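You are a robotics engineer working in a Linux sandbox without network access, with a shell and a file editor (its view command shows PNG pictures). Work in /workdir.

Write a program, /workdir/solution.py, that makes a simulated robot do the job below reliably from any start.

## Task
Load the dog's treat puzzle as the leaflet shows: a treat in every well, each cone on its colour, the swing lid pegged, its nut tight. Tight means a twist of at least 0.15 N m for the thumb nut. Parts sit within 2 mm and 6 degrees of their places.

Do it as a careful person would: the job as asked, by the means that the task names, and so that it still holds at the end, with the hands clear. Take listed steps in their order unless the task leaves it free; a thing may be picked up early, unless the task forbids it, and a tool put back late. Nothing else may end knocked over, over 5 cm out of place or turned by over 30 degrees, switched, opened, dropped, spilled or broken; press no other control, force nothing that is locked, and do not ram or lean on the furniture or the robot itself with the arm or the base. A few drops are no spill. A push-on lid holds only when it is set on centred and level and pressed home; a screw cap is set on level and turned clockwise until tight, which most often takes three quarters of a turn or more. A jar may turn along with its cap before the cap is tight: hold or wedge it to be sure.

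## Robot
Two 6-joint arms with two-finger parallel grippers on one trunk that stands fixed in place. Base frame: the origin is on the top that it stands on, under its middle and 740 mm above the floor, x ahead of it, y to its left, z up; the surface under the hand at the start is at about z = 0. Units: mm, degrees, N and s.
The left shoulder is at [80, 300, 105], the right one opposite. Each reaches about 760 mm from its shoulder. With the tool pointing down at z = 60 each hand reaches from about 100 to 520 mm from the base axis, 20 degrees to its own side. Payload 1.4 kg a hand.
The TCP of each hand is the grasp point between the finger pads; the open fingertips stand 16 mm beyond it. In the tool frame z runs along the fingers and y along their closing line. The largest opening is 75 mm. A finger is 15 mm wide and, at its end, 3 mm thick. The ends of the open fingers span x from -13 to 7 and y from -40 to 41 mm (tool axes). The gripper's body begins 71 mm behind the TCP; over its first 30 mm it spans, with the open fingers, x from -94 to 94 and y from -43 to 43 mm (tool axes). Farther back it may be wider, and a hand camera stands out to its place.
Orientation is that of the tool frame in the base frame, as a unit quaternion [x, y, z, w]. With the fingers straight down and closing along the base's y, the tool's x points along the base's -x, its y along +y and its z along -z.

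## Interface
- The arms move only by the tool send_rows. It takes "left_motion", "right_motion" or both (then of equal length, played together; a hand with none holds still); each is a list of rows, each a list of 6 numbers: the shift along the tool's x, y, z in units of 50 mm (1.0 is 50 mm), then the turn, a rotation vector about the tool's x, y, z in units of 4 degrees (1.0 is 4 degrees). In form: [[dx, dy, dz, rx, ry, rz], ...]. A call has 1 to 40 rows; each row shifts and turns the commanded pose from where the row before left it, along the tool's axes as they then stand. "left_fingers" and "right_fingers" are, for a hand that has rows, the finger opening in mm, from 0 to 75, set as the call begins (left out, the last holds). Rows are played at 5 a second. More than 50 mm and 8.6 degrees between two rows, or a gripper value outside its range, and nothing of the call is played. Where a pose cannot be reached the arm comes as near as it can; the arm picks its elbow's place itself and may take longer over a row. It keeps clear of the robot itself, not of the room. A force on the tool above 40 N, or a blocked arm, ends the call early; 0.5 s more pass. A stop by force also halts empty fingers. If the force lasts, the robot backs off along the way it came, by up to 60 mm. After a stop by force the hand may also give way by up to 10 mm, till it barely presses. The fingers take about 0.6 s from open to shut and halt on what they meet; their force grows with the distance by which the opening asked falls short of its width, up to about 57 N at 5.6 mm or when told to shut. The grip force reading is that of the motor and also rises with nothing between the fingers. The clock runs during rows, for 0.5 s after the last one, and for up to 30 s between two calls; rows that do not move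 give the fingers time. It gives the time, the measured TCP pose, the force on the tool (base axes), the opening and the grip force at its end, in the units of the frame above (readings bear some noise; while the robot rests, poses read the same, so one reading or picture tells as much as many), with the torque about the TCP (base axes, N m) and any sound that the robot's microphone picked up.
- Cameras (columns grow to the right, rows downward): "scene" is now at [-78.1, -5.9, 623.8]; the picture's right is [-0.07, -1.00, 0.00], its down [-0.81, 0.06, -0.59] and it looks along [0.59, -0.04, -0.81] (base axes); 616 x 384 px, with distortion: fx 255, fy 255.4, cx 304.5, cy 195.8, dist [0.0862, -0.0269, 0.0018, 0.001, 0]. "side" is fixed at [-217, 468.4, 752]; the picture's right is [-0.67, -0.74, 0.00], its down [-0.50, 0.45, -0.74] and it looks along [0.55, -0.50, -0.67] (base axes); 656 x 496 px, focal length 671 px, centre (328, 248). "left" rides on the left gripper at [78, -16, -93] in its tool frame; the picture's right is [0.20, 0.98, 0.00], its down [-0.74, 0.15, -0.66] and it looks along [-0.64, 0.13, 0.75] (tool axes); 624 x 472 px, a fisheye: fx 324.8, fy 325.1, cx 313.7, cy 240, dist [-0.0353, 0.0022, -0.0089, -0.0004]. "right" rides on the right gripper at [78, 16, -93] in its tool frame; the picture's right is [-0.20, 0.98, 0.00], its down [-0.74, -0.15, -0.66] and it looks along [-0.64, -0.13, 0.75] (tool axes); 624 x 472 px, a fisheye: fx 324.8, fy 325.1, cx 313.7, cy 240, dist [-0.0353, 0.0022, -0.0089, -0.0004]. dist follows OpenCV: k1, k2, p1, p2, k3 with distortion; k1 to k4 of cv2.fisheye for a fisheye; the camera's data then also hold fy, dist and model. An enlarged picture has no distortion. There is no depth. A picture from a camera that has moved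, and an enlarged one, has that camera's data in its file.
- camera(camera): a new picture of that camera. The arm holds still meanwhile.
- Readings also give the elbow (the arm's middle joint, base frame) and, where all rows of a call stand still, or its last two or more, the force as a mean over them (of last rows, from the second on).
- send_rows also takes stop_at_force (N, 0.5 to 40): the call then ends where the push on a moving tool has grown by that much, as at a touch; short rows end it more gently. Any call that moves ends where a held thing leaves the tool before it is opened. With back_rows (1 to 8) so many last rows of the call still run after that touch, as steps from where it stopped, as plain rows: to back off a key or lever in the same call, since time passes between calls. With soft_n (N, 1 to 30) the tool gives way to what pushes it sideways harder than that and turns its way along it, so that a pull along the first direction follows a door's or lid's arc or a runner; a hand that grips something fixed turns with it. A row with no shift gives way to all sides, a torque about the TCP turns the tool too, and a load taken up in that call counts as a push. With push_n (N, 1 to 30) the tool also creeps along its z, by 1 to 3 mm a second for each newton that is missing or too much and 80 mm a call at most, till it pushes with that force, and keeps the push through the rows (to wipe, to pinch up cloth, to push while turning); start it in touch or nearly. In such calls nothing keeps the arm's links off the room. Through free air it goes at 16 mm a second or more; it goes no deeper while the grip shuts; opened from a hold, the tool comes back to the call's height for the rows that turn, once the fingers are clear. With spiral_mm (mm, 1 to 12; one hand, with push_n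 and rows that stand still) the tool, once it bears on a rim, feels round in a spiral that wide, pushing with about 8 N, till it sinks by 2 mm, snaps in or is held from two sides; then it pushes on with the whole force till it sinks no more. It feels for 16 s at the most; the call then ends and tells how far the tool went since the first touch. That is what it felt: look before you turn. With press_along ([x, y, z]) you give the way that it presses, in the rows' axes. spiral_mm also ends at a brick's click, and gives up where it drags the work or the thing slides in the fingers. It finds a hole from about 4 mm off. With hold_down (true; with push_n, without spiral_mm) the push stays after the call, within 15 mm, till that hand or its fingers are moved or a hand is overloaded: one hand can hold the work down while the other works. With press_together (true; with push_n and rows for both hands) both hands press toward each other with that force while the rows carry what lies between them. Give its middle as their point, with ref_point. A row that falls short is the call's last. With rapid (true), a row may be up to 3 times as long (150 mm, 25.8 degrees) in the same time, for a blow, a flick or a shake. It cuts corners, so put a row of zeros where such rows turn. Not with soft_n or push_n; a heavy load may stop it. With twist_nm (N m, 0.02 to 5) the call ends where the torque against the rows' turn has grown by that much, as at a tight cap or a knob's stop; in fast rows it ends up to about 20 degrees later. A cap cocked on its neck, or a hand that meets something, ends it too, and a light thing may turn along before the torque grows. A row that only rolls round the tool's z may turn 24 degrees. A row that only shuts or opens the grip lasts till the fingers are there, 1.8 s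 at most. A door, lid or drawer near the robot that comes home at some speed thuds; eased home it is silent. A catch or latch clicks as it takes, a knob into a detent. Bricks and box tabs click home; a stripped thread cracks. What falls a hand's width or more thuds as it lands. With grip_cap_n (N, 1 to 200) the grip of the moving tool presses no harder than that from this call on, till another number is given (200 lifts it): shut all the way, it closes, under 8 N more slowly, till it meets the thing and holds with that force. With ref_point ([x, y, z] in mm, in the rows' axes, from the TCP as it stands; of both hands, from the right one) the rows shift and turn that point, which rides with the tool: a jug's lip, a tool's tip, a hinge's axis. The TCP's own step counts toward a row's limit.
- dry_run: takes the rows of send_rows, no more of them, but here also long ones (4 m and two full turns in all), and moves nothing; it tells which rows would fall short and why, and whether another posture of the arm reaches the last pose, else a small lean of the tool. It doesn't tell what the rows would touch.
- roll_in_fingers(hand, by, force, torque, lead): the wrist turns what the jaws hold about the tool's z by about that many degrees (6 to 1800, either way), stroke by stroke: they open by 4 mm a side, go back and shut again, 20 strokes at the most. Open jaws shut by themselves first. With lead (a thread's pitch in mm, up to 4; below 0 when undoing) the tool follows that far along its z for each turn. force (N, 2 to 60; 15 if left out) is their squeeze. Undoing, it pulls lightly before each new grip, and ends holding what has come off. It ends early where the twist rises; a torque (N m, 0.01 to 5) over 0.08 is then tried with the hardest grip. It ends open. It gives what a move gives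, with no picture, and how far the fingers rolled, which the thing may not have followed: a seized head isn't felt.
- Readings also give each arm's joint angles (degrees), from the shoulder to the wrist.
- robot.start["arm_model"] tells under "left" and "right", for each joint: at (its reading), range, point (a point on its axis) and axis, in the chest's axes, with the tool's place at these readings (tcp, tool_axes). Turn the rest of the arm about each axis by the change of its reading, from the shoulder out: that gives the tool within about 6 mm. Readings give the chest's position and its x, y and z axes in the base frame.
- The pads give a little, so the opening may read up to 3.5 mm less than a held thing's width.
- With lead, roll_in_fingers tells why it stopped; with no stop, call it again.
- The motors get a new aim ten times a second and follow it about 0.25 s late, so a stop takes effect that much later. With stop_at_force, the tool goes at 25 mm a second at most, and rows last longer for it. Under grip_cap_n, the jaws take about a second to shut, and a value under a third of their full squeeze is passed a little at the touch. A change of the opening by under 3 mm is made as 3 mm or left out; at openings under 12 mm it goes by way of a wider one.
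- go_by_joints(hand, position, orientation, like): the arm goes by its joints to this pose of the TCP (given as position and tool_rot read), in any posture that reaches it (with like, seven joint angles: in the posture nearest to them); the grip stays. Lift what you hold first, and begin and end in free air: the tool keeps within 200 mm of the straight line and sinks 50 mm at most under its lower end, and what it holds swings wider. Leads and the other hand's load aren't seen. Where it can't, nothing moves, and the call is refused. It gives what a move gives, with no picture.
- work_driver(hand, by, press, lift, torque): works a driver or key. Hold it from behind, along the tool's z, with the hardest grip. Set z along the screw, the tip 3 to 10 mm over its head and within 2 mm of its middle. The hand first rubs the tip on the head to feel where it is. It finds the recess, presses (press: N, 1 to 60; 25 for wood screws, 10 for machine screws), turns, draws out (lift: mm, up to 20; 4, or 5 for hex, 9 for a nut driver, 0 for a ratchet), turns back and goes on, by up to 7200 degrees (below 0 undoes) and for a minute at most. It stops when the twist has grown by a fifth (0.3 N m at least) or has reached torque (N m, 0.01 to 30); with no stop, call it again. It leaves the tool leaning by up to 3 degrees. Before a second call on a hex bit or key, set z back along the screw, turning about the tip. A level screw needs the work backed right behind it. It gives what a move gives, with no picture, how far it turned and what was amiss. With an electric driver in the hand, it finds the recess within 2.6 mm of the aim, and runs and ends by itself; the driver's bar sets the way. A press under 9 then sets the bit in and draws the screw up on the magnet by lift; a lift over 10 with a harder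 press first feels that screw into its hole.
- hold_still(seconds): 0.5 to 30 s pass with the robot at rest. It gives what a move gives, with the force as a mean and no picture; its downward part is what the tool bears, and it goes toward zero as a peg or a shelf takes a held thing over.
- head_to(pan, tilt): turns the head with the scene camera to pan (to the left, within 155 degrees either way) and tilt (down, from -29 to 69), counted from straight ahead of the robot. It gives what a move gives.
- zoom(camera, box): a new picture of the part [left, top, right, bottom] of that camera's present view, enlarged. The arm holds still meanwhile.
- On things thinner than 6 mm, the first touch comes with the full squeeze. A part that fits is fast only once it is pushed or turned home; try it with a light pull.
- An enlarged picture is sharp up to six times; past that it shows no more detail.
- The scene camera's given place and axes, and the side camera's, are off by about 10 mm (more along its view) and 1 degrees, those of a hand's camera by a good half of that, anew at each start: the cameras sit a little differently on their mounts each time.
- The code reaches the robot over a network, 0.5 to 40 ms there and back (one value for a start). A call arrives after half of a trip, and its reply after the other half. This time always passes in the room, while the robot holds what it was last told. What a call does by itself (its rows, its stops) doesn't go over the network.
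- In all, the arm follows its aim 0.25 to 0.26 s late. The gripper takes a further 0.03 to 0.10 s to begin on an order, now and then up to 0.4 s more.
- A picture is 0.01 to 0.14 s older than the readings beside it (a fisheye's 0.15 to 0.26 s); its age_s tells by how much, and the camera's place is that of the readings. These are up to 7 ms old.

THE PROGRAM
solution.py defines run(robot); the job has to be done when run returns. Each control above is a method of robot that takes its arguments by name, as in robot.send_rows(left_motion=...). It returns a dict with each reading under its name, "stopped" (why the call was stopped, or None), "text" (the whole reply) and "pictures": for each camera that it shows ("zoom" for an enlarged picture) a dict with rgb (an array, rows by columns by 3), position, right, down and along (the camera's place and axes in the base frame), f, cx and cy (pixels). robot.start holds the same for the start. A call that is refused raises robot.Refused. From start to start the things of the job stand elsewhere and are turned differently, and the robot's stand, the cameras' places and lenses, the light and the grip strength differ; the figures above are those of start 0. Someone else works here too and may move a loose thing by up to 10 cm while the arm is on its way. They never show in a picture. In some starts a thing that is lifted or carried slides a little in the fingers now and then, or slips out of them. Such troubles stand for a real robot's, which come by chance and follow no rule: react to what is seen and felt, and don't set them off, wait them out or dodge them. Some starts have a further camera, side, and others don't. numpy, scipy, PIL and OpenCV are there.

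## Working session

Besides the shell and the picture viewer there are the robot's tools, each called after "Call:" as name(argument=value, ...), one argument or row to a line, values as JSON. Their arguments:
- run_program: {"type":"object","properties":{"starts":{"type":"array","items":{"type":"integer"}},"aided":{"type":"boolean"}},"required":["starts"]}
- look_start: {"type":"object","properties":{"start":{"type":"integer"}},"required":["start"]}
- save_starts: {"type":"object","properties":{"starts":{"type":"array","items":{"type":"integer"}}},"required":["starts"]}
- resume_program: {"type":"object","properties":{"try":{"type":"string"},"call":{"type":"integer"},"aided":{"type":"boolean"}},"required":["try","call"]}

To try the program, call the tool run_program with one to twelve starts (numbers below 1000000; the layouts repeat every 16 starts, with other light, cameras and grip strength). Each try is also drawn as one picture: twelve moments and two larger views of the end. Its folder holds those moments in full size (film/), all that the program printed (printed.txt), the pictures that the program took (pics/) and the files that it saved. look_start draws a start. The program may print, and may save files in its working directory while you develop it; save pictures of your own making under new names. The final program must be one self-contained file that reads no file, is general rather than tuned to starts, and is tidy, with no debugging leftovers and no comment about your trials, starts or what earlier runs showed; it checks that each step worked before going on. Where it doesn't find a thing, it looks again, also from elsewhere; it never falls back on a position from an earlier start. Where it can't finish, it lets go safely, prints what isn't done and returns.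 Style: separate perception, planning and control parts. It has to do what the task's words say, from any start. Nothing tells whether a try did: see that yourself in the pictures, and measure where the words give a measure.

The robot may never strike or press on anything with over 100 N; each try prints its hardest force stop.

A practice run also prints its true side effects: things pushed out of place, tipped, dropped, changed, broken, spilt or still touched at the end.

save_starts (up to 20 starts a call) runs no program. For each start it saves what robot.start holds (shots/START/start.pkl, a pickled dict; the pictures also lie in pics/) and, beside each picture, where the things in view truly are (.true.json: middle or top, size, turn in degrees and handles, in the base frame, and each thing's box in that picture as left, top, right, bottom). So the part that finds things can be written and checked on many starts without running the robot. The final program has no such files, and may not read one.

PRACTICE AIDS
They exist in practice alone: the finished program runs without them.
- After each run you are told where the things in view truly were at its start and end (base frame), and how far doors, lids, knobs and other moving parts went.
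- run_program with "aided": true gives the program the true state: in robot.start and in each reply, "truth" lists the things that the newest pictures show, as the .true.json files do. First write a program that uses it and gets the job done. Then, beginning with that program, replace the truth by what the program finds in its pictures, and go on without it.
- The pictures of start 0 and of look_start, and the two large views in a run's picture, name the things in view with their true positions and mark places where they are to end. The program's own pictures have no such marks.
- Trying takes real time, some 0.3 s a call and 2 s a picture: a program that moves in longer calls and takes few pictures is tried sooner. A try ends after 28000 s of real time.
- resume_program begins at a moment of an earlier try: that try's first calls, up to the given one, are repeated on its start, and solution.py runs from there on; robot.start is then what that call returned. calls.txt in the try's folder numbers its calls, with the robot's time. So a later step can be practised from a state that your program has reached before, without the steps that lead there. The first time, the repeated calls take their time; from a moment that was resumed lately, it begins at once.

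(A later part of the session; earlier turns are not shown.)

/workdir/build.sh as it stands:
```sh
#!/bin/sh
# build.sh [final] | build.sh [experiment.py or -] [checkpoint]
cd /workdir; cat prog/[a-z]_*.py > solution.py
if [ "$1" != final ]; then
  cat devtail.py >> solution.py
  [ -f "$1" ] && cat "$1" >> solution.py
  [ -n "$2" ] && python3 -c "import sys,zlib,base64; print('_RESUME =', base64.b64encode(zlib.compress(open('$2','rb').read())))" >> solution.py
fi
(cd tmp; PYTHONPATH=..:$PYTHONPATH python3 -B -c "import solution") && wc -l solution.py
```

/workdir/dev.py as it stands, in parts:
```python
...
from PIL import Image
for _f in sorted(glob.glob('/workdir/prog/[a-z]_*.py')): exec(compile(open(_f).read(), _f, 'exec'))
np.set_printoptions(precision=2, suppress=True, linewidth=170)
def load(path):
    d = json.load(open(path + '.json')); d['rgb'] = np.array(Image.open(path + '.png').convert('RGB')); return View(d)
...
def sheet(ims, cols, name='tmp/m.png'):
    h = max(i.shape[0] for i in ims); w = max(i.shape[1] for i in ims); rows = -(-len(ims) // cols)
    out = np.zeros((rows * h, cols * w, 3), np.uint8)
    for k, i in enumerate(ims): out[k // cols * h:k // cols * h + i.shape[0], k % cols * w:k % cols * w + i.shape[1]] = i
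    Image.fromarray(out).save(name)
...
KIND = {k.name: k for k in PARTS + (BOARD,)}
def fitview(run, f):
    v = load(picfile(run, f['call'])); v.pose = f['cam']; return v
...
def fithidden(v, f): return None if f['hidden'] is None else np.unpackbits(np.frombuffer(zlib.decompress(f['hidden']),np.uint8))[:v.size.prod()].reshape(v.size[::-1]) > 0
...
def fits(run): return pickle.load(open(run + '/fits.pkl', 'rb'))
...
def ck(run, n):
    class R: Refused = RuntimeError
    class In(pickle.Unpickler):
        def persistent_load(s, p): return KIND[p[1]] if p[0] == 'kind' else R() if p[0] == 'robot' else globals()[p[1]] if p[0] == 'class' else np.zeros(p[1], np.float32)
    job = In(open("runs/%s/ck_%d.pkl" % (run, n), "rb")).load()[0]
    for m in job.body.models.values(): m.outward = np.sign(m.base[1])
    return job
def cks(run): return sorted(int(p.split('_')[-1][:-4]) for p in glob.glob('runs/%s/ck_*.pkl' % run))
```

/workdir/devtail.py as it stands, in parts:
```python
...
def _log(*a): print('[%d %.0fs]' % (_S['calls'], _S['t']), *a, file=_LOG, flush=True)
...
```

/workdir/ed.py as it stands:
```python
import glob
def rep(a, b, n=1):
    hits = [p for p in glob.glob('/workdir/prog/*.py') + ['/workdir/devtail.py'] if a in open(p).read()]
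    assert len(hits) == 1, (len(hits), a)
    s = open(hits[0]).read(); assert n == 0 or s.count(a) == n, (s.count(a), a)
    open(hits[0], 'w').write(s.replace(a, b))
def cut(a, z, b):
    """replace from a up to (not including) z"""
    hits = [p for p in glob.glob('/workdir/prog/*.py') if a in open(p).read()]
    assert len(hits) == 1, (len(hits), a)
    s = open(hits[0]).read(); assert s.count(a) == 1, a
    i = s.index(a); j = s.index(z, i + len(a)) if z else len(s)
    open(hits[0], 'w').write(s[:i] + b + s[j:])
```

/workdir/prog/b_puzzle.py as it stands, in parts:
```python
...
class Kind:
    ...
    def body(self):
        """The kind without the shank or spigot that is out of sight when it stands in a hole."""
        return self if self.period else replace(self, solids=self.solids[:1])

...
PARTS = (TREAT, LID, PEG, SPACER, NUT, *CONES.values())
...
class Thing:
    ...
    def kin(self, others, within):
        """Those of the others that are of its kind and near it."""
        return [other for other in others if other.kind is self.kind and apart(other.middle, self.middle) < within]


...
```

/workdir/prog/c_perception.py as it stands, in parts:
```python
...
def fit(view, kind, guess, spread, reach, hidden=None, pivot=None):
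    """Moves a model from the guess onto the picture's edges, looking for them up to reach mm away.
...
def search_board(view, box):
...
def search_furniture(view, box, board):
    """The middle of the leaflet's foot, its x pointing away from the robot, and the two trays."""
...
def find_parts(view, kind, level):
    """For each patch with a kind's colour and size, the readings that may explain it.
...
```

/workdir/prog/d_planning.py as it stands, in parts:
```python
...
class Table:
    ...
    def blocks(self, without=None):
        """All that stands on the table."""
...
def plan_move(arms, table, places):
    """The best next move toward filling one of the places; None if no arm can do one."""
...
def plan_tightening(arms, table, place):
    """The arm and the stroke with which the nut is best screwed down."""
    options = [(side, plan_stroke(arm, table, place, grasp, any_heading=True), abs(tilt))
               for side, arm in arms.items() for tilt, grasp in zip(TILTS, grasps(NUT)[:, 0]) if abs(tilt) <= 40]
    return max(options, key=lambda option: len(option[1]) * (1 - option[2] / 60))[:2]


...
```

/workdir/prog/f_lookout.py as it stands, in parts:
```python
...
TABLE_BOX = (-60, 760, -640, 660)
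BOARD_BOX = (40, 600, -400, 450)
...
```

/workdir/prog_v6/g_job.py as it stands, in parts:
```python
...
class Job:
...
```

```bash
cd /workdir; cat > tmp/eq.py <<'E'
import sys, glob, pickle
src=open('/workdir/dev.py').read().replace("/workdir/prog/", "/workdir/%s/"%sys.argv[1])
exec(src)
out=[]
for run in ('045_start29','045_start73','045_start104'):
    for n in cks(run)[::2]:
        job=ck(run,n)
        step=next(s for s in job.steps if not all(p.done for p in s)); places=[p for p in step if not p.done]
        if places[0].filled: 
            s,st=plan_tightening(job.body.models,job.table,places[0]); out.append((s,st)); continue
        m=plan_move(job.body.models,job.table,places)
        out.append(m and (m.cost,m.side,m.thing.pose,m.place.xy,m.onward,m.spot))
        out.append(np.array(sorted(map(tuple,job.table.blocks()))))
    job=ck(run,cks(run)[0])
    for p in sorted(glob.glob('runs/%s/pics/*.png'%run))[::25]:
        v=load(p[:-4])
        for k in PARTS: out.append([[(a,b) for a,b in r] for r in find_parts(v,k,job.table.level)])
    for f in fits('runs/'+run)[::60]:
        v=fitview('runs/'+run,f); k=KIND[f['kind']]; k=replace(k,solids=k.solids[:f['nsolids']])
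        r=fit(v,k,f['guess'],f['spread'],f['reach'],fithidden(v,f),f['pivot']); out.append((r.pose,r.share))
    v=load('runs/%s/pics/000_scene'%run); b=search_board(v,BOARD_BOX); out.append((b,search_furniture(v,TABLE_BOX,b)))
pickle.dump(out,open('tmp/eq_%s.pkl'%sys.argv[1],'wb'))
E
(PYTHONPATH=.:$PYTHONPATH python3 tmp/eq.py prog_v6 &  PYTHONPATH=.:$PYTHONPATH python3 tmp/eq.py prog; wait) 2>&1 | tail; python3 - <<'E'
import pickle,numpy as np
a,b=(pickle.load(open('/workdir/tmp/eq_%s.pkl'%s,'rb')) for s in ('prog_v6','prog'))
def eq(x,y):
    if isinstance(x,(list,tuple)): return len(x)==len(y) and all(eq(p,q) for p,q in zip(x,y))
    if x is None or isinstance(x,str): return x==y
    return np.allclose(x,y,atol=1e-5)
print(len(a),len(b),[i for i,(x,y) in enumerate(zip(a,b)) if not eq(x,y)])
E
```

```text
311 311 []
```

```bash
cd /workdir; ls shots | head -40; python3 - <<'E'
import json,glob,os
for s in sorted(map(int,os.listdir('shots'))):
    if s>15: continue
    seen={}
    for p in glob.glob(f'shots/{s}/**/*.true.json',recursive=True):
        d=json.load(open(p))
        items=d if isinstance(d,list) else d.get('things',d)
        for t in items:
            n=t['name']
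            if any(w in n for w in ('treat','cone','peg','spacer','nut','swing','board','leaflet')): continue
            seen[n]=t
    print(s,[(n,t.get('middle') or t.get('top'),t.get('size')) for n,t in seen.items()])
E
```

```text
0
1
10
11
12
13
14
15
2
3
4
5
6
7
8
9
0 []
1 []
2 []
3 [('teal t-shirt', None, None)]
4 []
5 []
6 []
7 []
8 []
9 []
10 [('teal t-shirt', None, None)]
11 []
12 []
13 []
14 []
15 []
```

```bash
cd /workdir; ls shots/3 shots/3/pics; python3 - <<'E'
import json,glob,os
for s in (3,10,13):
  for p in glob.glob(f'shots/{s}/**/*scene*.true.json',recursive=True):
    d=json.load(open(p))
    items=d if isinstance(d,list) else d.get('things',d)
    for t in items:
        if 'shirt' in t['name'] or 'tray' in t['name'] or 'leaf' in t['name']: print(s,t)
E
PYTHONPATH=.:$PYTHONPATH python3 - <<'E'
from dev import *
ims=[cv2.resize(np.array(Image.open(glob.glob(f'shots/{s}/pics/*scene.png')[0]).convert('RGB')),(462,288)) for s in range(16)]
sheet(ims,4)
E
```

```text
shots/3:
pics
start.pkl

shots/3/pics:
000_left.json
000_left.png
000_left.true.json
000_right.json
000_right.png
000_right.true.json
000_scene.json
000_scene.png
000_scene.true.json
000_side.json
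000_side.png
000_side.true.json
3 {'name': 'treat puzzle parts tray', 'centre': [354.0, -182.0, 9.0], 'size': [260.0, 240.0, 18.0], 'yaw': -89.0, 'tilt': 0, 'foot_top_z': [0.0, 18.0], 'box': [363, 166, 491, 271]}
3 {'name': 'teal t-shirt', 'centre': [184.0, 696.0, 46.0], 'corners': [[279.0, 616.0, 5.0], [302.0, 742.0, 10.0], [98.0, 783.0, 68.0], [82.0, 601.0, 15.0]], 'top_z': 141.0, 'own_corners': [[141.0, 598.0, 2.0], [160.0, 630.0, 1.0], [224.0, 600.0, 30.0], [209.0, 600.0, 4.0]], 'lies_open': 0.13, 'neck': [205.0, 755.0, 79.0], 'box': [-19, 165, 75, 257]}
10 {'name': 'treat puzzle parts tray', 'centre': [362.0, -205.0, 9.0], 'size': [260.0, 240.0, 18.0], 'yaw': -95.0, 'tilt': 0, 'foot_top_z': [0.0, 18.0], 'box': [360, 137, 476, 232]}
10 {'name': 'teal t-shirt', 'centre': [184.0, 696.0, 46.0], 'corners': [[279.0, 616.0, 5.0], [302.0, 742.0, 10.0], [98.0, 783.0, 68.0], [82.0, 601.0, 15.0]], 'top_z': 141.0, 'own_corners': [[141.0, 598.0, 2.0], [160.0, 630.0, 1.0], [224.0, 600.0, 30.0], [209.0, 600.0, 4.0]], 'lies_open': 0.13, 'neck': [205.0, 755.0, 79.0], 'box': [-20, 174, 83, 250]}
13 {'name': 'treat puzzle parts tray', 'centre': [350.0, 235.0, 6.0], 'size': [260.0, 240.0, 12.0], 'yaw': -90.0, 'tilt': 0, 'foot_top_z': [0.0, 12.0], 'box': [199, 193, 293, 260]}
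13 {'name': 'treat puzzle parts tray', 'centre': [362.0, -353.0, 9.0], 'size': [260.0, 240.0, 18.0], 'yaw': -92.0, 'tilt': 0, 'foot_top_z': [0.0, 18.0], 'box': [387, 196, 481, 267]}
```

View /workdir/tmp/m.png

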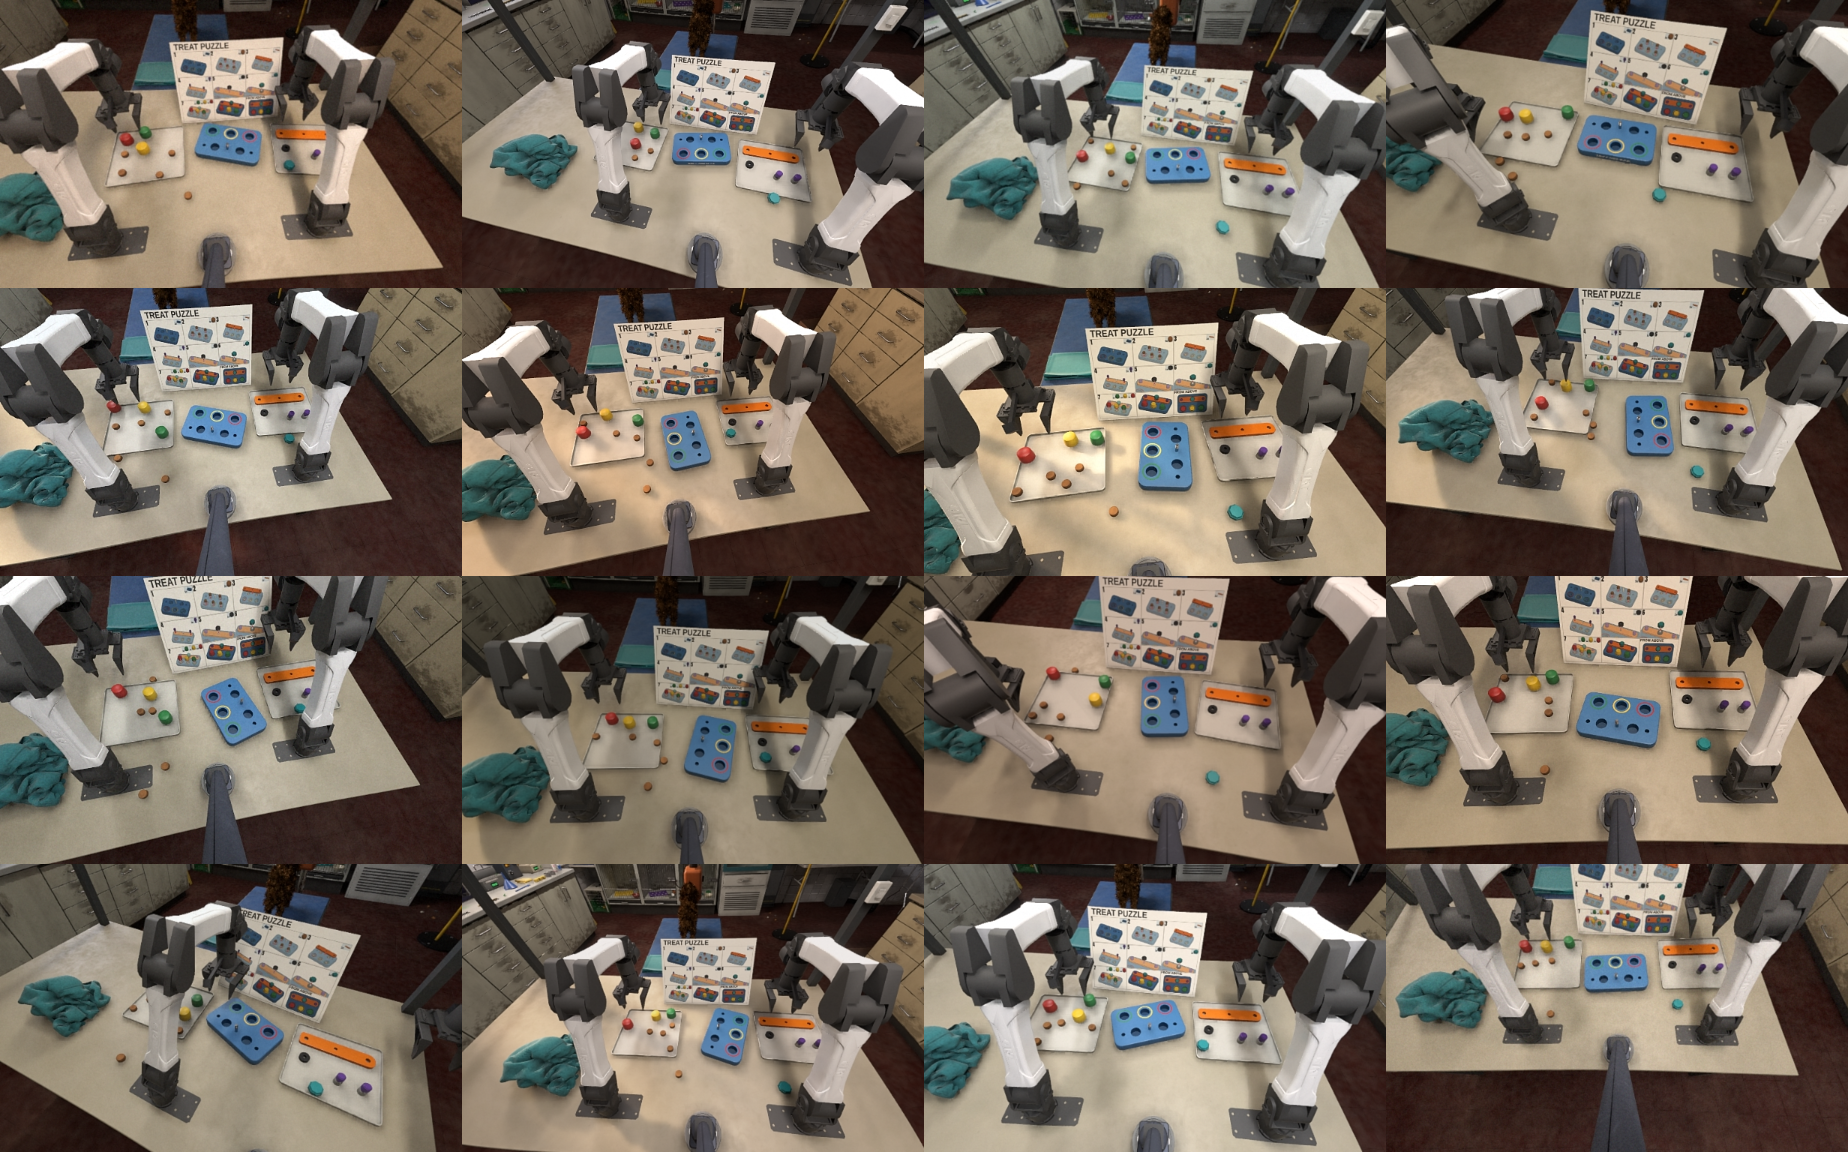

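```bash
cd /workdir; cat > tmp/ch.py <<'E'
from ed import rep, cut
rep('''        return 3 * thing.doubt + sum(4 if who == side else 2 for who, other in self.letdowns if thing.kin([other], 20))
''', '''        """What counts against taking a thing: a poor likeness, and every attempt at it that has failed."""
        failures = [4 if who == side else 2 for who, other in self.letdowns if thing.kin([other], 20)]
        return 2 * thing.doubt ** 2 * (1 + len(failures)) + sum(failures)
''')
rep('''        self.robot, self.troubles = robot, (Setback, robot.Refused)
''', '''        self.robot = robot
        self.troubles = Setback, robot.Refused, ValueError, cv2.error   # the last two: a picture with nothing to go by
''')
rep("job.troubles = (Setback, robot.Refused);", "job.troubles = (Setback, robot.Refused, ValueError, cv2.error);")
rep('''_ji = Job.__init__''', '''def _loud(name):
    f = getattr(Job, name)
    def g(*a, **k):
        try: return f(*a, **k)
        except (ValueError, cv2.error): _log('SETBACK ERROR', _tb.format_exc()); raise
    setattr(Job, name, g)
for _n in ('recover', 'tighten', 'advance', 'free_hands'): _loud(_n)
_ji = Job.__init__''')
E
PYTHONPATH=.:$PYTHONPATH python3 tmp/ch.py && awk 'length > 120 {print FILENAME":"FNR":"$0}' prog/*.py; ./build.sh
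```

```text
2082 solution.py
```

Call:
run_program(
  starts=[87,90,75,76,120,93,102,103,106,107,108,89],
)

```text
start 87: the program ran to its end; ended at 233 s after 102 calls; force stops 0; side effects: none; picture: runs/046_start87/film.png
truly, at the start (base frame, mm): puzzle board middle [297.0, -55.0, 33.0], turned 7.0 degrees; round dog treat middle [275.0, 365.0, 12.0], turned -90.0 degrees; round dog treat middle [272.0, 142.0, 8.0], turned -140.0 degrees; round dog treat middle [224.0, 141.0, 8.0], turned -61.0 degrees; round dog treat middle [320.0, 179.0, 12.0], turned -55.0 degrees; round dog treat middle [453.0, 351.0, 12.0], turned -57.0 degrees; red hiding cone middle [334.0, 351.0, 24.0], turned 140.0 degrees; yellow hiding cone middle [432.0, 282.0, 24.0], turned 76.0 degrees; green hiding cone middle [446.0, 189.0, 24.0], turned -129.0 degrees; swing lid middle [410.0, -305.0, 10.0], turned -90.0 degrees; spacer ring middle [340.0, -225.0, 9.0], turned -90.0 degrees; locking peg middle [305.0, -325.0, 25.0], turned -90.0 degrees; locking peg middle [305.0, -387.0, 25.0], turned -90.0 degrees; thumb nut middle [142.0, -218.0, 11.0], turned -105.0 degrees; treat puzzle parts tray middle [350.0, 285.0, 6.0], turned -90.0 degrees; treat puzzle parts tray middle [350.0, -305.0, 9.0], turned -90.0 degrees
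truly, at the end (base frame, mm): puzzle board middle [346.0, 19.0, 33.0], turned 5.0 degrees; round dog treat middle [275.0, 365.0, 12.0], turned -90.0 degrees; round dog treat middle [272.0, 142.0, 8.0], turned -140.0 degrees; round dog treat middle [224.0, 141.0, 8.0], turned -61.0 degrees; round dog treat middle [320.0, 179.0, 12.0], turned -55.0 degrees; round dog treat middle [453.0, 351.0, 12.0], turned -57.0 degrees; red hiding cone middle [334.0, 351.0, 24.0], turned 140.0 degrees; yellow hiding cone middle [432.0, 282.0, 24.0], turned 76.0 degrees; green hiding cone middle [446.0, 189.0, 24.0], turned -129.0 degrees; swing lid middle [410.0, -305.0, 10.0], turned -90.0 degrees; spacer ring middle [340.0, -225.0, 9.0], turned -90.0 degrees; locking peg middle [305.0, -325.0, 25.0], turned -90.0 degrees; locking peg middle [305.0, -387.0, 25.0], turned -90.0 degrees; thumb nut middle [142.0, -218.0, 11.0], turned -105.0 degrees; teal t-shirt middle [184.0, 596.0, 46.0], its own corners (two of the hem, then the upper outer ends) [[141.0, 498.0, 2.0], [160.0, 530.0, 1.0], [224.0, 500.0, 30.0], [209.0, 500.0, 4.0]], the middle of its top edge [205.0, 655.0, 79.0], 13% lying open; treat puzzle parts tray middle [350.0, -305.0, 9.0], turned -90.0 degrees
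Giving up: the right arm fell short of its aim.
Not done: treat not in its place, treat not in its place, treat not in its place, treat not in its place, treat not in its place, swing lid not in its place, peg not in its place, peg not in its place, spacer not in its place, thumb nut not in its place, red cone not in its place, yellow cone not in its place, green cone not in its place.

start 90: the program ran to its end; ended at 1191 s after 721 calls; force stops 0; side effects: none; picture: runs/046_start90/film.png
truly, at the start (base frame, mm): puzzle board middle [354.0, 47.0, 33.0], turned -172.0 degrees; round dog treat middle [259.0, 490.0, 12.0], turned -156.0 degrees; round dog treat middle [182.0, 404.0, 8.0], turned -118.0 degrees; round dog treat middle [265.0, 394.0, 12.0], turned -117.0 degrees; round dog treat middle [306.0, 471.0, 12.0], turned 50.0 degrees; round dog treat middle [485.0, 416.0, 8.0], turned -56.0 degrees; red hiding cone middle [445.0, 483.0, 24.0], turned -173.0 degrees; yellow hiding cone middle [342.0, 290.0, 24.0], turned -19.0 degrees; green hiding cone middle [428.0, 277.0, 24.0], turned 64.0 degrees; swing lid middle [421.0, -210.0, 10.0], turned -95.0 degrees; spacer ring middle [359.0, -124.0, 9.0], turned -95.0 degrees; locking peg middle [315.0, -220.0, 25.0], turned -95.0 degrees; locking peg middle [310.0, -282.0, 25.0], turned -95.0 degrees; thumb nut middle [117.0, -120.0, 11.0], turned -165.0 degrees; treat puzzle parts tray middle [362.0, -205.0, 9.0], turned -95.0 degrees; teal t-shirt middle [184.0, 696.0, 46.0], its own corners (two of the hem, then the upper outer ends) [[141.0, 598.0, 2.0], [160.0, 630.0, 1.0], [224.0, 600.0, 30.0], [209.0, 600.0, 4.0]], the middle of its top edge [205.0, 755.0, 79.0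], 13% lying open
truly, at the end (base frame, mm): puzzle board middle [353.0, 47.0, 33.0], turned -173.0 degrees; round dog treat middle [423.0, 96.0, 17.0], turned 5.0 degrees; round dog treat middle [274.0, 77.0, 17.0], turned 130.0 degrees; round dog treat middle [310.0, 5.0, 17.0], turned -129.0 degrees; round dog treat middle [348.0, 87.0, 17.0], turned -52.0 degrees; round dog treat middle [405.0, 17.0, 17.0], turned -8.0 degrees; red hiding cone middle [422.0, 96.0, 45.0], turned 133.0 degrees; yellow hiding cone middle [347.0, 87.0, 45.0], turned -48.0 degrees; green hiding cone middle [274.0, 76.0, 45.0], turned 26.0 degrees; swing lid middle [357.0, 11.0, 38.0], turned -172.0 degrees; spacer ring middle [358.0, 11.0, 48.0], turned 22.0 degrees; locking peg middle [269.0, -1.0, 40.0], turned -19.0 degrees; locking peg middle [447.0, 23.0, 40.0], turned 98.0 degrees; thumb nut middle [358.0, 11.0, 63.0], turned -132.0 degrees; teal t-shirt middle [184.0, 696.0, 46.0], its own corners (two of the hem, then the upper outer ends) [[141.0, 598.0, 2.0], [160.0, 630.0, 1.0], [224.0, 600.0, 30.0], [209.0, 600.0, 4.0]], the middle of its top edge [205.0, 755.0, 79.0], 13% lying open; treat puzzle parts tray middle [350.0, 385.0, 6.0], turned -90.0 degrees
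The puzzle is loaded.

start 75: the program ran to its end; ended at 989 s after 606 calls; force stops 0; side effects: none; picture: runs/046_start75/film.png
truly, at the start (base frame, mm): puzzle board middle [271.0, -5.0, 33.0], turned 78.0 degrees; round dog treat middle [300.0, 221.0, 12.0], turned 151.0 degrees; round dog treat middle [141.0, 333.0, 8.0], turned -135.0 degrees; round dog treat middle [113.0, 205.0, 8.0], turned -94.0 degrees; round dog treat middle [448.0, 394.0, 12.0], turned 53.0 degrees; round dog treat middle [349.0, 228.0, 12.0], turned 81.0 degrees; red hiding cone middle [364.0, 394.0, 24.0], turned 30.0 degrees; yellow hiding cone middle [412.0, 285.0, 24.0], turned -90.0 degrees; green hiding cone middle [440.0, 225.0, 24.0], turned -80.0 degrees; swing lid middle [412.0, -314.0, 10.0], turned -93.0 degrees; spacer ring middle [347.0, -230.0, 9.0], turned -93.0 degrees; locking peg middle [306.0, -328.0, 25.0], turned -93.0 degrees; locking peg middle [302.0, -390.0, 25.0], turned -93.0 degrees; thumb nut middle [183.0, -248.0, 11.0], turned -168.0 degrees; treat puzzle parts tray middle [350.0, 285.0, 6.0], turned -90.0 degrees; treat puzzle parts tray middle [352.0, -311.0, 9.0], turned -93.0 degrees
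truly, at the end (base frame, mm): puzzle board middle [271.0, -5.0, 33.0], turned 78.0 degrees; round dog treat middle [325.0, 61.0, 17.0], turned 124.0 degrees; round dog treat middle [310.0, -12.0, 17.0], turned 39.0 degrees; round dog treat middle [225.0, -45.0, 17.0], turned 14.0 degrees; round dog treat middle [245.0, 49.0, 17.0], turned 46.0 degrees; red hiding cone middle [295.0, -87.0, 45.0], turned 69.0 degrees; yellow hiding cone middle [310.0, -13.0, 45.0], turned -87.0 degrees; green hiding cone middle [325.0, 60.0, 45.0], turned -101.0 degrees; swing lid middle [236.0, 2.0, 38.0], turned -101.0 degrees; spacer ring middle [236.0, 2.0, 48.0], turned -67.0 degrees; locking peg middle [253.0, 90.0, 40.0], turned -134.0 degrees; locking peg middle [218.0, -87.0, 40.0], turned -27.0 degrees; thumb nut middle [236.0, 2.0, 63.0], turned 166.0 degrees; teal t-shirt middle [184.0, 596.0, 46.0], its own corners (two of the hem, then the upper outer ends) [[141.0, 498.0, 2.0], [160.0, 530.0, 1.0], [224.0, 500.0, 30.0], [209.0, 500.0, 4.0]], the middle of its top edge [205.0, 655.0, 79.0], 13% lying open; treat puzzle parts tray middle [352.0, -311.0, 9.0], turned -93.0 degrees; treat puzzle parts tray middle [350.0, 285.0, 6.0], turned -90.0 degrees
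The puzzle is loaded.

start 76: the program ran to its end; ended at 1220 s after 770 calls; force stops 0; side effects: none; picture: runs/046_start76/film.png
truly, at the start (base frame, mm): puzzle board middle [357.0, 187.0, 33.0], turned 68.0 degrees; round dog treat middle [268.0, 593.0, 12.0], turned 22.0 degrees; round dog treat middle [94.0, 488.0, 8.0], turned 155.0 degrees; round dog treat middle [255.0, 383.0, 12.0], turned 45.0 degrees; round dog treat middle [330.0, 569.0, 12.0], turned 139.0 degrees; round dog treat middle [335.0, 485.0, 12.0], turned -167.0 degrees; red hiding cone middle [407.0, 568.0, 24.0], turned -89.0 degrees; yellow hiding cone middle [318.0, 400.0, 24.0], turned -19.0 degrees; green hiding cone middle [394.0, 394.0, 24.0], turned -99.0 degrees; swing lid middle [410.0, -105.0, 10.0], turned -90.0 degrees; spacer ring middle [340.0, -25.0, 9.0], turned -90.0 degrees; locking peg middle [305.0, -125.0, 25.0], turned -90.0 degrees; locking peg middle [305.0, -187.0, 25.0], turned -90.0 degrees; thumb nut middle [253.0, -73.0, 15.0], turned 13.0 degrees; treat puzzle parts tray middle [347.0, 486.0, 6.0], turned -89.0 degrees; treat puzzle parts tray middle [350.0, -105.0, 9.0], turned -90.0 degrees
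truly, at the end (base frame, mm): puzzle board middle [357.0, 187.0, 33.0], turned 68.0 degrees; round dog treat middle [367.0, 103.0, 17.0], turned -93.0 degrees; round dog treat middle [340.0, 245.0, 17.0], turned 38.0 degrees; round dog treat middle [394.0, 173.0, 17.0], turned 6.0 degrees; round dog treat middle [422.0, 243.0, 17.0], turned 82.0 degrees; round dog treat middle [306.0, 156.0, 17.0], turned 124.0 degrees; red hiding cone middle [367.0, 103.0, 45.0], turned -39.0 degrees; yellow hiding cone middle [394.0, 173.0, 45.0], turned -70.0 degrees; green hiding cone middle [421.0, 242.0, 45.0], turned -147.0 degrees; swing lid middle [324.0, 201.0, 38.0], turned -111.0 degrees; spacer ring middle [324.0, 201.0, 48.0], turned 10.0 degrees; locking peg middle [357.0, 284.0, 40.0], turned -1.0 degrees; locking peg middle [291.0, 117.0, 40.0], turned 85.0 degrees; thumb nut middle [324.0, 201.0, 63.0], turned -27.0 degrees; treat puzzle parts tray middle [347.0, 486.0, 6.0], turned -89.0 degrees; teal t-shirt middle [184.0, 796.0, 46.0], its own corners (two of the hem, then the upper outer ends) [[141.0, 698.0, 2.0], [160.0, 730.0, 1.0], [224.0, 700.0, 30.0], [209.0, 700.0, 4.0]], the middle of its top edge [205.0, 855.0, 79.0], 13% lying open
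The puzzle is loaded.

start 120: the program ran to its end; ended at 1106 s after 678 calls; force stops 0; side effects: none; picture: runs/046_start120/film.png
truly, at the start (base frame, mm): puzzle board middle [239.0, -91.0, 33.0], turned -162.0 degrees; round dog treat middle [291.0, 235.0, 12.0], turned 11.0 degrees; round dog treat middle [78.0, 159.0, 8.0], turned 65.0 degrees; round dog treat middle [9.0, 224.0, 8.0], turned -172.0 degrees; round dog treat middle [433.0, 192.0, 8.0], turned -158.0 degrees; round dog treat middle [288.0, 195.0, 12.0], turned -90.0 degrees; red hiding cone middle [385.0, 306.0, 24.0], turned 71.0 degrees; yellow hiding cone middle [355.0, 199.0, 24.0], turned -158.0 degrees; green hiding cone middle [246.0, 148.0, 24.0], turned 90.0 degrees; swing lid middle [360.0, -355.0, 10.0], turned -90.0 degrees; spacer ring middle [290.0, -275.0, 9.0], turned -90.0 degrees; locking peg middle [255.0, -375.0, 25.0], turned -90.0 degrees; locking peg middle [255.0, -437.0, 25.0], turned -90.0 degrees; thumb nut middle [200.0, -334.0, 15.0], turned 99.0 degrees; treat puzzle parts tray middle [300.0, 235.0, 6.0], turned -90.0 degrees; treat puzzle parts tray middle [300.0, -355.0, 9.0], turned -90.0 degrees
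truly, at the end (base frame, mm): puzzle board middle [236.0, -92.0, 33.0], turned -163.0 degrees; round dog treat middle [297.0, -31.0, 17.0], turned -93.0 degrees; round dog treat middle [152.0, -73.0, 17.0], turned 32.0 degrees; round dog treat middle [292.0, -113.0, 17.0], turned -41.0 degrees; round dog treat middle [201.0, -141.0, 17.0], turned -127.0 degrees; round dog treat middle [224.0, -52.0, 17.0], turned -117.0 degrees; red hiding cone middle [296.0, -32.0, 45.0], turned -64.0 degrees; yellow hiding cone middle [225.0, -53.0, 45.0], turned 133.0 degrees; green hiding cone middle [152.0, -75.0, 45.0], turned 92.0 degrees; swing lid middle [247.0, -125.0, 38.0], turned 17.0 degrees; spacer ring middle [246.0, -126.0, 48.0], turned -56.0 degrees; locking peg middle [332.0, -100.0, 40.0], turned 5.0 degrees; locking peg middle [160.0, -152.0, 40.0], turned -10.0 degrees; thumb nut middle [246.0, -126.0, 63.0], turned -126.0 degrees; teal t-shirt middle [134.0, 546.0, 46.0], its own corners (two of the hem, then the upper outer ends) [[91.0, 448.0, 2.0], [110.0, 480.0, 1.0], [174.0, 450.0, 30.0], [159.0, 450.0, 4.0]], the middle of its top edge [155.0, 605.0, 79.0], 13% lying open; treat puzzle parts tray middle [300.0, -355.0, 9.0], turned -90.0 degrees
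The puzzle is loaded.

start 93: the program ran to its end; ended at 1378 s after 776 calls; force stops 0; side effects: none; picture: runs/046_start93/film.png
truly, at the start (base frame, mm): puzzle board middle [346.0, -93.0, 33.0], turned -17.0 degrees; round dog treat middle [336.0, 176.0, 12.0], turned 2.0 degrees; round dog treat middle [264.0, 134.0, 12.0], turned 77.0 degrees; round dog treat middle [167.0, 89.0, 8.0], turned 18.0 degrees; round dog treat middle [342.0, 235.0, 12.0], turned -159.0 degrees; round dog treat middle [379.0, 142.0, 12.0], turned 136.0 degrees; red hiding cone middle [368.0, 337.0, 24.0], turned -113.0 degrees; yellow hiding cone middle [421.0, 222.0, 24.0], turned -56.0 degrees; green hiding cone middle [438.0, 154.0, 24.0], turned -10.0 degrees; swing lid middle [422.0, -355.0, 10.0], turned -92.0 degrees; spacer ring middle [355.0, -273.0, 9.0], turned -92.0 degrees; locking peg middle [317.0, -372.0, 25.0], turned -92.0 degrees; locking peg middle [315.0, -434.0, 25.0], turned -92.0 degrees; thumb nut middle [147.0, -270.0, 11.0], turned -151.0 degrees; treat puzzle parts tray middle [350.0, 235.0, 6.0], turned -90.0 degrees; treat puzzle parts tray middle [362.0, -353.0, 9.0], turned -92.0 degrees
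truly, at the end (base frame, mm): puzzle board middle [346.0, -93.0, 33.0], turned -17.0 degrees; round dog treat middle [401.0, -71.0, 17.0], turned -28.0 degrees; round dog treat middle [334.0, -133.0, 17.0], turned 180.0 degrees; round dog treat middle [262.0, -109.0, 17.0], turned -19.0 degrees; round dog treat middle [311.0, -41.0, 17.0], turned 95.0 degrees; round dog treat middle [406.0, -154.0, 17.0], turned 83.0 degrees; red hiding cone middle [263.0, -110.0, 45.0], turned -150.0 degrees; yellow hiding cone middle [335.0, -132.0, 45.0], turned -140.0 degrees; green hiding cone middle [407.0, -153.0, 45.0], turned -92.0 degrees; swing lid middle [356.0, -58.0, 38.0], turned -17.0 degrees; spacer ring middle [356.0, -58.0, 48.0], turned -135.0 degrees; locking peg middle [270.0, -32.0, 40.0], turned -62.0 degrees; locking peg middle [443.0, -84.0, 40.0], turned -135.0 degrees; thumb nut middle [356.0, -58.0, 63.0], turned -23.0 degrees; teal t-shirt middle [184.0, 546.0, 46.0], its own corners (two of the hem, then the upper outer ends) [[141.0, 448.0, 2.0], [160.0, 480.0, 1.0], [224.0, 450.0, 30.0], [209.0, 450.0, 4.0]], the middle of its top edge [205.0, 605.0, 79.0], 13% lying open; treat puzzle parts tray middle [362.0, -353.0, 9.0], turned -92.0 degrees
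The puzzle is loaded.

start 102: the program ran to its end; ended at 1178 s after 715 calls; force stops 0; side effects: none; picture: runs/046_start102/film.png
truly, at the start (base frame, mm): puzzle board middle [338.0, -79.0, 33.0], turned 173.0 degrees; round dog treat middle [258.0, 350.0, 12.0], turned 137.0 degrees; round dog treat middle [267.0, 218.0, 12.0], turned -128.0 degrees; round dog treat middle [172.0, 82.0, 8.0], turned -90.0 degrees; round dog treat middle [299.0, 267.0, 12.0], turned -82.0 degrees; round dog treat middle [317.0, 187.0, 12.0], turned 78.0 degrees; red hiding cone middle [373.0, 349.0, 24.0], turned -23.0 degrees; yellow hiding cone middle [421.0, 223.0, 24.0], turned -162.0 degrees; green hiding cone middle [418.0, 138.0, 24.0], turned -146.0 degrees; swing lid middle [410.0, -355.0, 10.0], turned -90.0 degrees; spacer ring middle [340.0, -275.0, 9.0], turned -90.0 degrees; locking peg middle [305.0, -375.0, 25.0], turned -90.0 degrees; locking peg middle [305.0, -437.0, 25.0], turned -90.0 degrees; thumb nut middle [138.0, -240.0, 11.0], turned -57.0 degrees; treat puzzle parts tray middle [353.0, 240.0, 6.0], turned -88.0 degrees; treat puzzle parts tray middle [350.0, -355.0, 9.0], turned -90.0 degrees
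truly, at the end (base frame, mm): puzzle board middle [338.0, -81.0, 33.0], turned 173.0 degrees; round dog treat middle [418.0, -51.0, 17.0], turned 38.0 degrees; round dog treat middle [381.0, -123.0, 17.0], turned 164.0 degrees; round dog treat middle [268.0, -33.0, 17.0], turned -115.0 degrees; round dog treat middle [343.0, -41.0, 17.0], turned -17.0 degrees; round dog treat middle [286.0, -111.0, 17.0], turned 162.0 degrees; red hiding cone middle [418.0, -51.0, 45.0], turned -13.0 degrees; yellow hiding cone middle [344.0, -42.0, 45.0], turned 47.0 degrees; green hiding cone middle [269.0, -32.0, 45.0], turned -50.0 degrees; swing lid middle [334.0, -116.0, 38.0], turned -7.0 degrees; spacer ring middle [334.0, -116.0, 48.0], turned -74.0 degrees; locking peg middle [245.0, -105.0, 40.0], turned -26.0 degrees; locking peg middle [424.0, -127.0, 40.0], turned -3.0 degrees; thumb nut middle [334.0, -116.0, 63.0], turned 36.0 degrees; teal t-shirt middle [184.0, 546.0, 46.0], its own corners (two of the hem, then the upper outer ends) [[141.0, 448.0, 2.0], [160.0, 480.0, 1.0], [224.0, 450.0, 30.0], [209.0, 450.0, 4.0]], the middle of its top edge [205.0, 605.0, 79.0], 13% lying open; treat puzzle parts tray middle [350.0, -355.0, 9.0], turned -90.0 degrees
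The puzzle is loaded.

start 103: the program ran to its end; ended at 1091 s after 656 calls; force stops 0; side effects: none; picture: runs/046_start103/film.png
truly, at the start (base frame, mm): puzzle board middle [297.0, -55.0, 33.0], turned 7.0 degrees; round dog treat middle [275.0, 365.0, 12.0], turned -90.0 degrees; round dog treat middle [272.0, 142.0, 8.0], turned -140.0 degrees; round dog treat middle [224.0, 141.0, 8.0], turned -61.0 degrees; round dog treat middle [320.0, 179.0, 12.0], turned -55.0 degrees; round dog treat middle [453.0, 351.0, 12.0], turned -57.0 degrees; red hiding cone middle [334.0, 351.0, 24.0], turned 140.0 degrees; yellow hiding cone middle [432.0, 282.0, 24.0], turned 76.0 degrees; green hiding cone middle [446.0, 189.0, 24.0], turned -129.0 degrees; swing lid middle [410.0, -305.0, 10.0], turned -90.0 degrees; spacer ring middle [340.0, -225.0, 9.0], turned -90.0 degrees; locking peg middle [305.0, -325.0, 25.0], turned -90.0 degrees; locking peg middle [305.0, -387.0, 25.0], turned -90.0 degrees; thumb nut middle [142.0, -218.0, 11.0], turned -105.0 degrees; treat puzzle parts tray middle [350.0, 285.0, 6.0], turned -90.0 degrees; treat puzzle parts tray middle [350.0, -305.0, 9.0], turned -90.0 degrees
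truly, at the end (base frame, mm): puzzle board middle [297.0, -55.0, 33.0], turned 7.0 degrees; round dog treat middle [341.0, -12.0, 17.0], turned 153.0 degrees; round dog treat middle [227.0, -104.0, 17.0], turned -49.0 degrees; round dog treat middle [245.0, -25.0, 17.0], turned -46.0 degrees; round dog treat middle [377.0, -85.0, 17.0], turned -116.0 degrees; round dog treat middle [301.0, -94.0, 17.0], turned -7.0 degrees; red hiding cone middle [227.0, -103.0, 45.0], turned 148.0 degrees; yellow hiding cone middle [302.0, -95.0, 45.0], turned 128.0 degrees; green hiding cone middle [377.0, -85.0, 45.0], turned 78.0 degrees; swing lid middle [292.0, -19.0, 38.0], turned -173.0 degrees; spacer ring middle [293.0, -19.0, 48.0], turned -135.0 degrees; locking peg middle [382.0, -7.0, 40.0], turned -142.0 degrees; locking peg middle [204.0, -29.0, 40.0], turned -35.0 degrees; thumb nut middle [293.0, -19.0, 63.0], turned -132.0 degrees; teal t-shirt middle [184.0, 596.0, 46.0], its own corners (two of the hem, then the upper outer ends) [[141.0, 498.0, 2.0], [160.0, 530.0, 1.0], [224.0, 500.0, 30.0], [209.0, 500.0, 4.0]], the middle of its top edge [205.0, 655.0, 79.0], 13% lying open; treat puzzle parts tray middle [350.0, -305.0, 9.0], turned -90.0 degrees
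The puzzle is loaded.

start 106: the program ran to its end; ended at 1203 s after 687 calls; force stops 0; side effects: none; picture: runs/046_start106/film.png
truly, at the start (base frame, mm): puzzle board middle [354.0, 47.0, 33.0], turned -172.0 degrees; round dog treat middle [259.0, 490.0, 12.0], turned -156.0 degrees; round dog treat middle [182.0, 404.0, 8.0], turned -118.0 degrees; round dog treat middle [265.0, 394.0, 12.0], turned -117.0 degrees; round dog treat middle [306.0, 471.0, 12.0], turned 50.0 degrees; round dog treat middle [485.0, 416.0, 8.0], turned -56.0 degrees; red hiding cone middle [445.0, 483.0, 24.0], turned -173.0 degrees; yellow hiding cone middle [342.0, 290.0, 24.0], turned -19.0 degrees; green hiding cone middle [428.0, 277.0, 24.0], turned 64.0 degrees; swing lid middle [421.0, -210.0, 10.0], turned -95.0 degrees; spacer ring middle [359.0, -124.0, 9.0], turned -95.0 degrees; locking peg middle [315.0, -220.0, 25.0], turned -95.0 degrees; locking peg middle [310.0, -282.0, 25.0], turned -95.0 degrees; thumb nut middle [117.0, -120.0, 11.0], turned -165.0 degrees; treat puzzle parts tray middle [362.0, -205.0, 9.0], turned -95.0 degrees; teal t-shirt middle [184.0, 696.0, 46.0], its own corners (two of the hem, then the upper outer ends) [[141.0, 598.0, 2.0], [160.0, 630.0, 1.0], [224.0, 600.0, 30.0], [209.0, 600.0, 4.0]], the middle of its top edge [205.0, 755.0, 79.0], 13% lying open
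truly, at the end (base frame, mm): puzzle board middle [353.0, 46.0, 33.0], turned -173.0 degrees; round dog treat middle [423.0, 95.0, 17.0], turned 7.0 degrees; round dog treat middle [274.0, 77.0, 17.0], turned 132.0 degrees; round dog treat middle [310.0, 5.0, 17.0], turned -129.0 degrees; round dog treat middle [348.0, 86.0, 17.0], turned -53.0 degrees; round dog treat middle [406.0, 16.0, 17.0], turned -26.0 degrees; red hiding cone middle [423.0, 95.0, 45.0], turned 119.0 degrees; yellow hiding cone middle [348.0, 85.0, 45.0], turned -121.0 degrees; green hiding cone middle [274.0, 77.0, 45.0], turned 25.0 degrees; swing lid middle [357.0, 11.0, 38.0], turned -173.0 degrees; spacer ring middle [357.0, 11.0, 48.0], turned 22.0 degrees; locking peg middle [447.0, 22.0, 40.0], turned 2.0 degrees; locking peg middle [269.0, 0.0, 40.0], turned -11.0 degrees; thumb nut middle [358.0, 11.0, 63.0], turned -139.0 degrees; teal t-shirt middle [184.0, 696.0, 46.0], its own corners (two of the hem, then the upper outer ends) [[141.0, 598.0, 2.0], [160.0, 630.0, 1.0], [224.0, 600.0, 30.0], [209.0, 600.0, 4.0]], the middle of its top edge [205.0, 755.0, 79.0], 13% lying open; treat puzzle parts tray middle [350.0, 385.0, 6.0], turned -90.0 degrees
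The puzzle is loaded.

start 107: the program ran to its end; ended at 1775 s after 1115 calls; force stops 0; side effects: none; picture: runs/046_start107/film.png
truly, at the start (base frame, mm): puzzle board middle [271.0, -5.0, 33.0], turned 78.0 degrees; round dog treat middle [300.0, 221.0, 12.0], turned 151.0 degrees; round dog treat middle [141.0, 333.0, 8.0], turned -135.0 degrees; round dog treat middle [113.0, 205.0, 8.0], turned -94.0 degrees; round dog treat middle [448.0, 394.0, 12.0], turned 53.0 degrees; round dog treat middle [349.0, 228.0, 12.0], turned 81.0 degrees; red hiding cone middle [364.0, 394.0, 24.0], turned 30.0 degrees; yellow hiding cone middle [412.0, 285.0, 24.0], turned -90.0 degrees; green hiding cone middle [440.0, 225.0, 24.0], turned -80.0 degrees; swing lid middle [412.0, -314.0, 10.0], turned -93.0 degrees; spacer ring middle [347.0, -230.0, 9.0], turned -93.0 degrees; locking peg middle [306.0, -328.0, 25.0], turned -93.0 degrees; locking peg middle [302.0, -390.0, 25.0], turned -93.0 degrees; thumb nut middle [183.0, -248.0, 11.0], turned -168.0 degrees; treat puzzle parts tray middle [350.0, 285.0, 6.0], turned -90.0 degrees; treat puzzle parts tray middle [352.0, -311.0, 9.0], turned -93.0 degrees
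truly, at the end (base frame, mm): puzzle board middle [270.0, -5.0, 33.0], turned 78.0 degrees; round dog treat middle [294.0, -87.0, 17.0], turned -139.0 degrees; round dog treat middle [309.0, -13.0, 17.0], turned 38.0 degrees; round dog treat middle [325.0, 61.0, 17.0], turned 62.0 degrees; round dog treat middle [245.0, 49.0, 17.0], turned 41.0 degrees; red hiding cone middle [295.0, -86.0, 45.0], turned -5.0 degrees; yellow hiding cone middle [310.0, -13.0, 45.0], turned -86.0 degrees; green hiding cone middle [324.0, 61.0, 45.0], turned -115.0 degrees; swing lid middle [236.0, 2.0, 38.0], turned -102.0 degrees; spacer ring middle [236.0, 2.0, 48.0], turned -58.0 degrees; locking peg middle [217.0, -86.0, 40.0], turned -26.0 degrees; locking peg middle [254.0, 91.0, 40.0], turned -118.0 degrees; thumb nut middle [235.0, 2.0, 63.0], turned 164.0 degrees; teal t-shirt middle [184.0, 596.0, 46.0], its own corners (two of the hem, then the upper outer ends) [[141.0, 498.0, 2.0], [160.0, 530.0, 1.0], [224.0, 500.0, 30.0], [209.0, 500.0, 4.0]], the middle of its top edge [205.0, 655.0, 79.0], 13% lying open; treat puzzle parts tray middle [352.0, -311.0, 9.0], turned -93.0 degrees; treat puzzle parts tray middle [350.0, 285.0, 6.0], turned -90.0 degrees
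The puzzle is loaded.

start 108: the program ran to its end; ended at 1222 s after 738 calls; force stops 0; side effects: none; picture: runs/046_start108/film.png
truly, at the start (base frame, mm): puzzle board middle [357.0, 187.0, 33.0], turned 68.0 degrees; round dog treat middle [268.0, 593.0, 12.0], turned 22.0 degrees; round dog treat middle [94.0, 488.0, 8.0], turned 155.0 degrees; round dog treat middle [255.0, 383.0, 12.0], turned 45.0 degrees; round dog treat middle [330.0, 569.0, 12.0], turned 139.0 degrees; round dog treat middle [335.0, 485.0, 12.0], turned -167.0 degrees; red hiding cone middle [407.0, 568.0, 24.0], turned -89.0 degrees; yellow hiding cone middle [318.0, 400.0, 24.0], turned -19.0 degrees; green hiding cone middle [394.0, 394.0, 24.0], turned -99.0 degrees; swing lid middle [410.0, -105.0, 10.0], turned -90.0 degrees; spacer ring middle [340.0, -25.0, 9.0], turned -90.0 degrees; locking peg middle [305.0, -125.0, 25.0], turned -90.0 degrees; locking peg middle [305.0, -187.0, 25.0], turned -90.0 degrees; thumb nut middle [253.0, -73.0, 15.0], turned 13.0 degrees; treat puzzle parts tray middle [347.0, 486.0, 6.0], turned -89.0 degrees; treat puzzle parts tray middle [350.0, -105.0, 9.0], turned -90.0 degrees
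truly, at the end (base frame, mm): puzzle board middle [296.0, 187.0, 33.0], turned 73.0 degrees; round dog treat middle [312.0, 103.0, 17.0], turned 0.0 degrees; round dog treat middle [276.0, 243.0, 17.0], turned 65.0 degrees; round dog treat middle [356.0, 247.0, 17.0], turned 11.0 degrees; round dog treat middle [247.0, 151.0, 17.0], turned 55.0 degrees; round dog treat middle [334.0, 175.0, 17.0], turned 128.0 degrees; red hiding cone middle [312.0, 103.0, 45.0], turned -50.0 degrees; yellow hiding cone middle [334.0, 175.0, 45.0], turned -68.0 degrees; green hiding cone middle [356.0, 246.0, 45.0], turned -127.0 degrees; swing lid middle [262.0, 198.0, 38.0], turned -107.0 degrees; spacer ring middle [261.0, 197.0, 48.0], turned 0.0 degrees; locking peg middle [236.0, 111.0, 40.0], turned -56.0 degrees; locking peg middle [288.0, 283.0, 40.0], turned -32.0 degrees; thumb nut middle [262.0, 197.0, 63.0], turned -22.0 degrees; treat puzzle parts tray middle [347.0, 486.0, 6.0], turned -89.0 degrees; teal t-shirt middle [184.0, 796.0, 46.0], its own corners (two of the hem, then the upper outer ends) [[141.0, 698.0, 2.0], [160.0, 730.0, 1.0], [224.0, 700.0, 30.0], [209.0, 700.0, 4.0]], the middle of its top edge [205.0, 855.0, 79.0], 13% lying open
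The puzzle is loaded.

start 89: the program ran to its end; ended at 1190 s after 684 calls; force stops 0; side effects: none; picture: runs/046_start89/film.png
truly, at the start (base frame, mm): puzzle board middle [264.0, -82.0, 33.0], turned -14.0 degrees; round dog treat middle [303.0, 215.0, 12.0], turned 20.0 degrees; round dog treat middle [119.0, 133.0, 8.0], turned -127.0 degrees; round dog treat middle [208.0, 89.0, 8.0], turned -50.0 degrees; round dog treat middle [306.0, 349.0, 12.0], turned 139.0 degrees; round dog treat middle [278.0, 121.0, 12.0], turned -148.0 degrees; red hiding cone middle [380.0, 306.0, 24.0], turned 62.0 degrees; yellow hiding cone middle [362.0, 235.0, 24.0], turned -90.0 degrees; green hiding cone middle [362.0, 144.0, 24.0], turned -124.0 degrees; swing lid middle [349.0, -359.0, 10.0], turned -93.0 degrees; spacer ring middle [284.0, -275.0, 9.0], turned -93.0 degrees; locking peg middle [243.0, -373.0, 25.0], turned -93.0 degrees; locking peg middle [240.0, -435.0, 25.0], turned -93.0 degrees; thumb nut middle [219.0, -268.0, 15.0], turned -145.0 degrees; treat puzzle parts tray middle [300.0, 235.0, 6.0], turned -90.0 degrees; treat puzzle parts tray middle [290.0, -356.0, 9.0], turned -93.0 degrees
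truly, at the end (base frame, mm): puzzle board middle [264.0, -82.0, 33.0], turned -14.0 degrees; round dog treat middle [319.0, -59.0, 17.0], turned -109.0 degrees; round dog treat middle [226.0, -33.0, 17.0], turned -145.0 degrees; round dog treat middle [181.0, -102.0, 17.0], turned -85.0 degrees; round dog treat middle [327.0, -139.0, 17.0], turned -120.0 degrees; red hiding cone middle [181.0, -102.0, 45.0], turned 75.0 degrees; yellow hiding cone middle [254.0, -121.0, 45.0], turned -44.0 degrees; green hiding cone middle [327.0, -139.0, 45.0], turned 36.0 degrees; swing lid middle [273.0, -47.0, 38.0], turned -14.0 degrees; spacer ring middle [273.0, -47.0, 48.0], turned -141.0 degrees; locking peg middle [360.0, -70.0, 40.0], turned 69.0 degrees; locking peg middle [186.0, -25.0, 40.0], turned -44.0 degrees; thumb nut middle [273.0, -47.0, 63.0], turned -109.0 degrees; teal t-shirt middle [134.0, 546.0, 46.0], its own corners (two of the hem, then the upper outer ends) [[91.0, 448.0, 2.0], [110.0, 480.0, 1.0], [174.0, 450.0, 30.0], [159.0, 450.0, 4.0]], the middle of its top edge [155.0, 605.0, 79.0], 13% lying open; treat puzzle parts tray middle [290.0, -356.0, 9.0], turned -93.0 degrees; treat puzzle parts tray middle [300.0, 235.0, 6.0], turned -90.0 degrees
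The puzzle is loaded.
```

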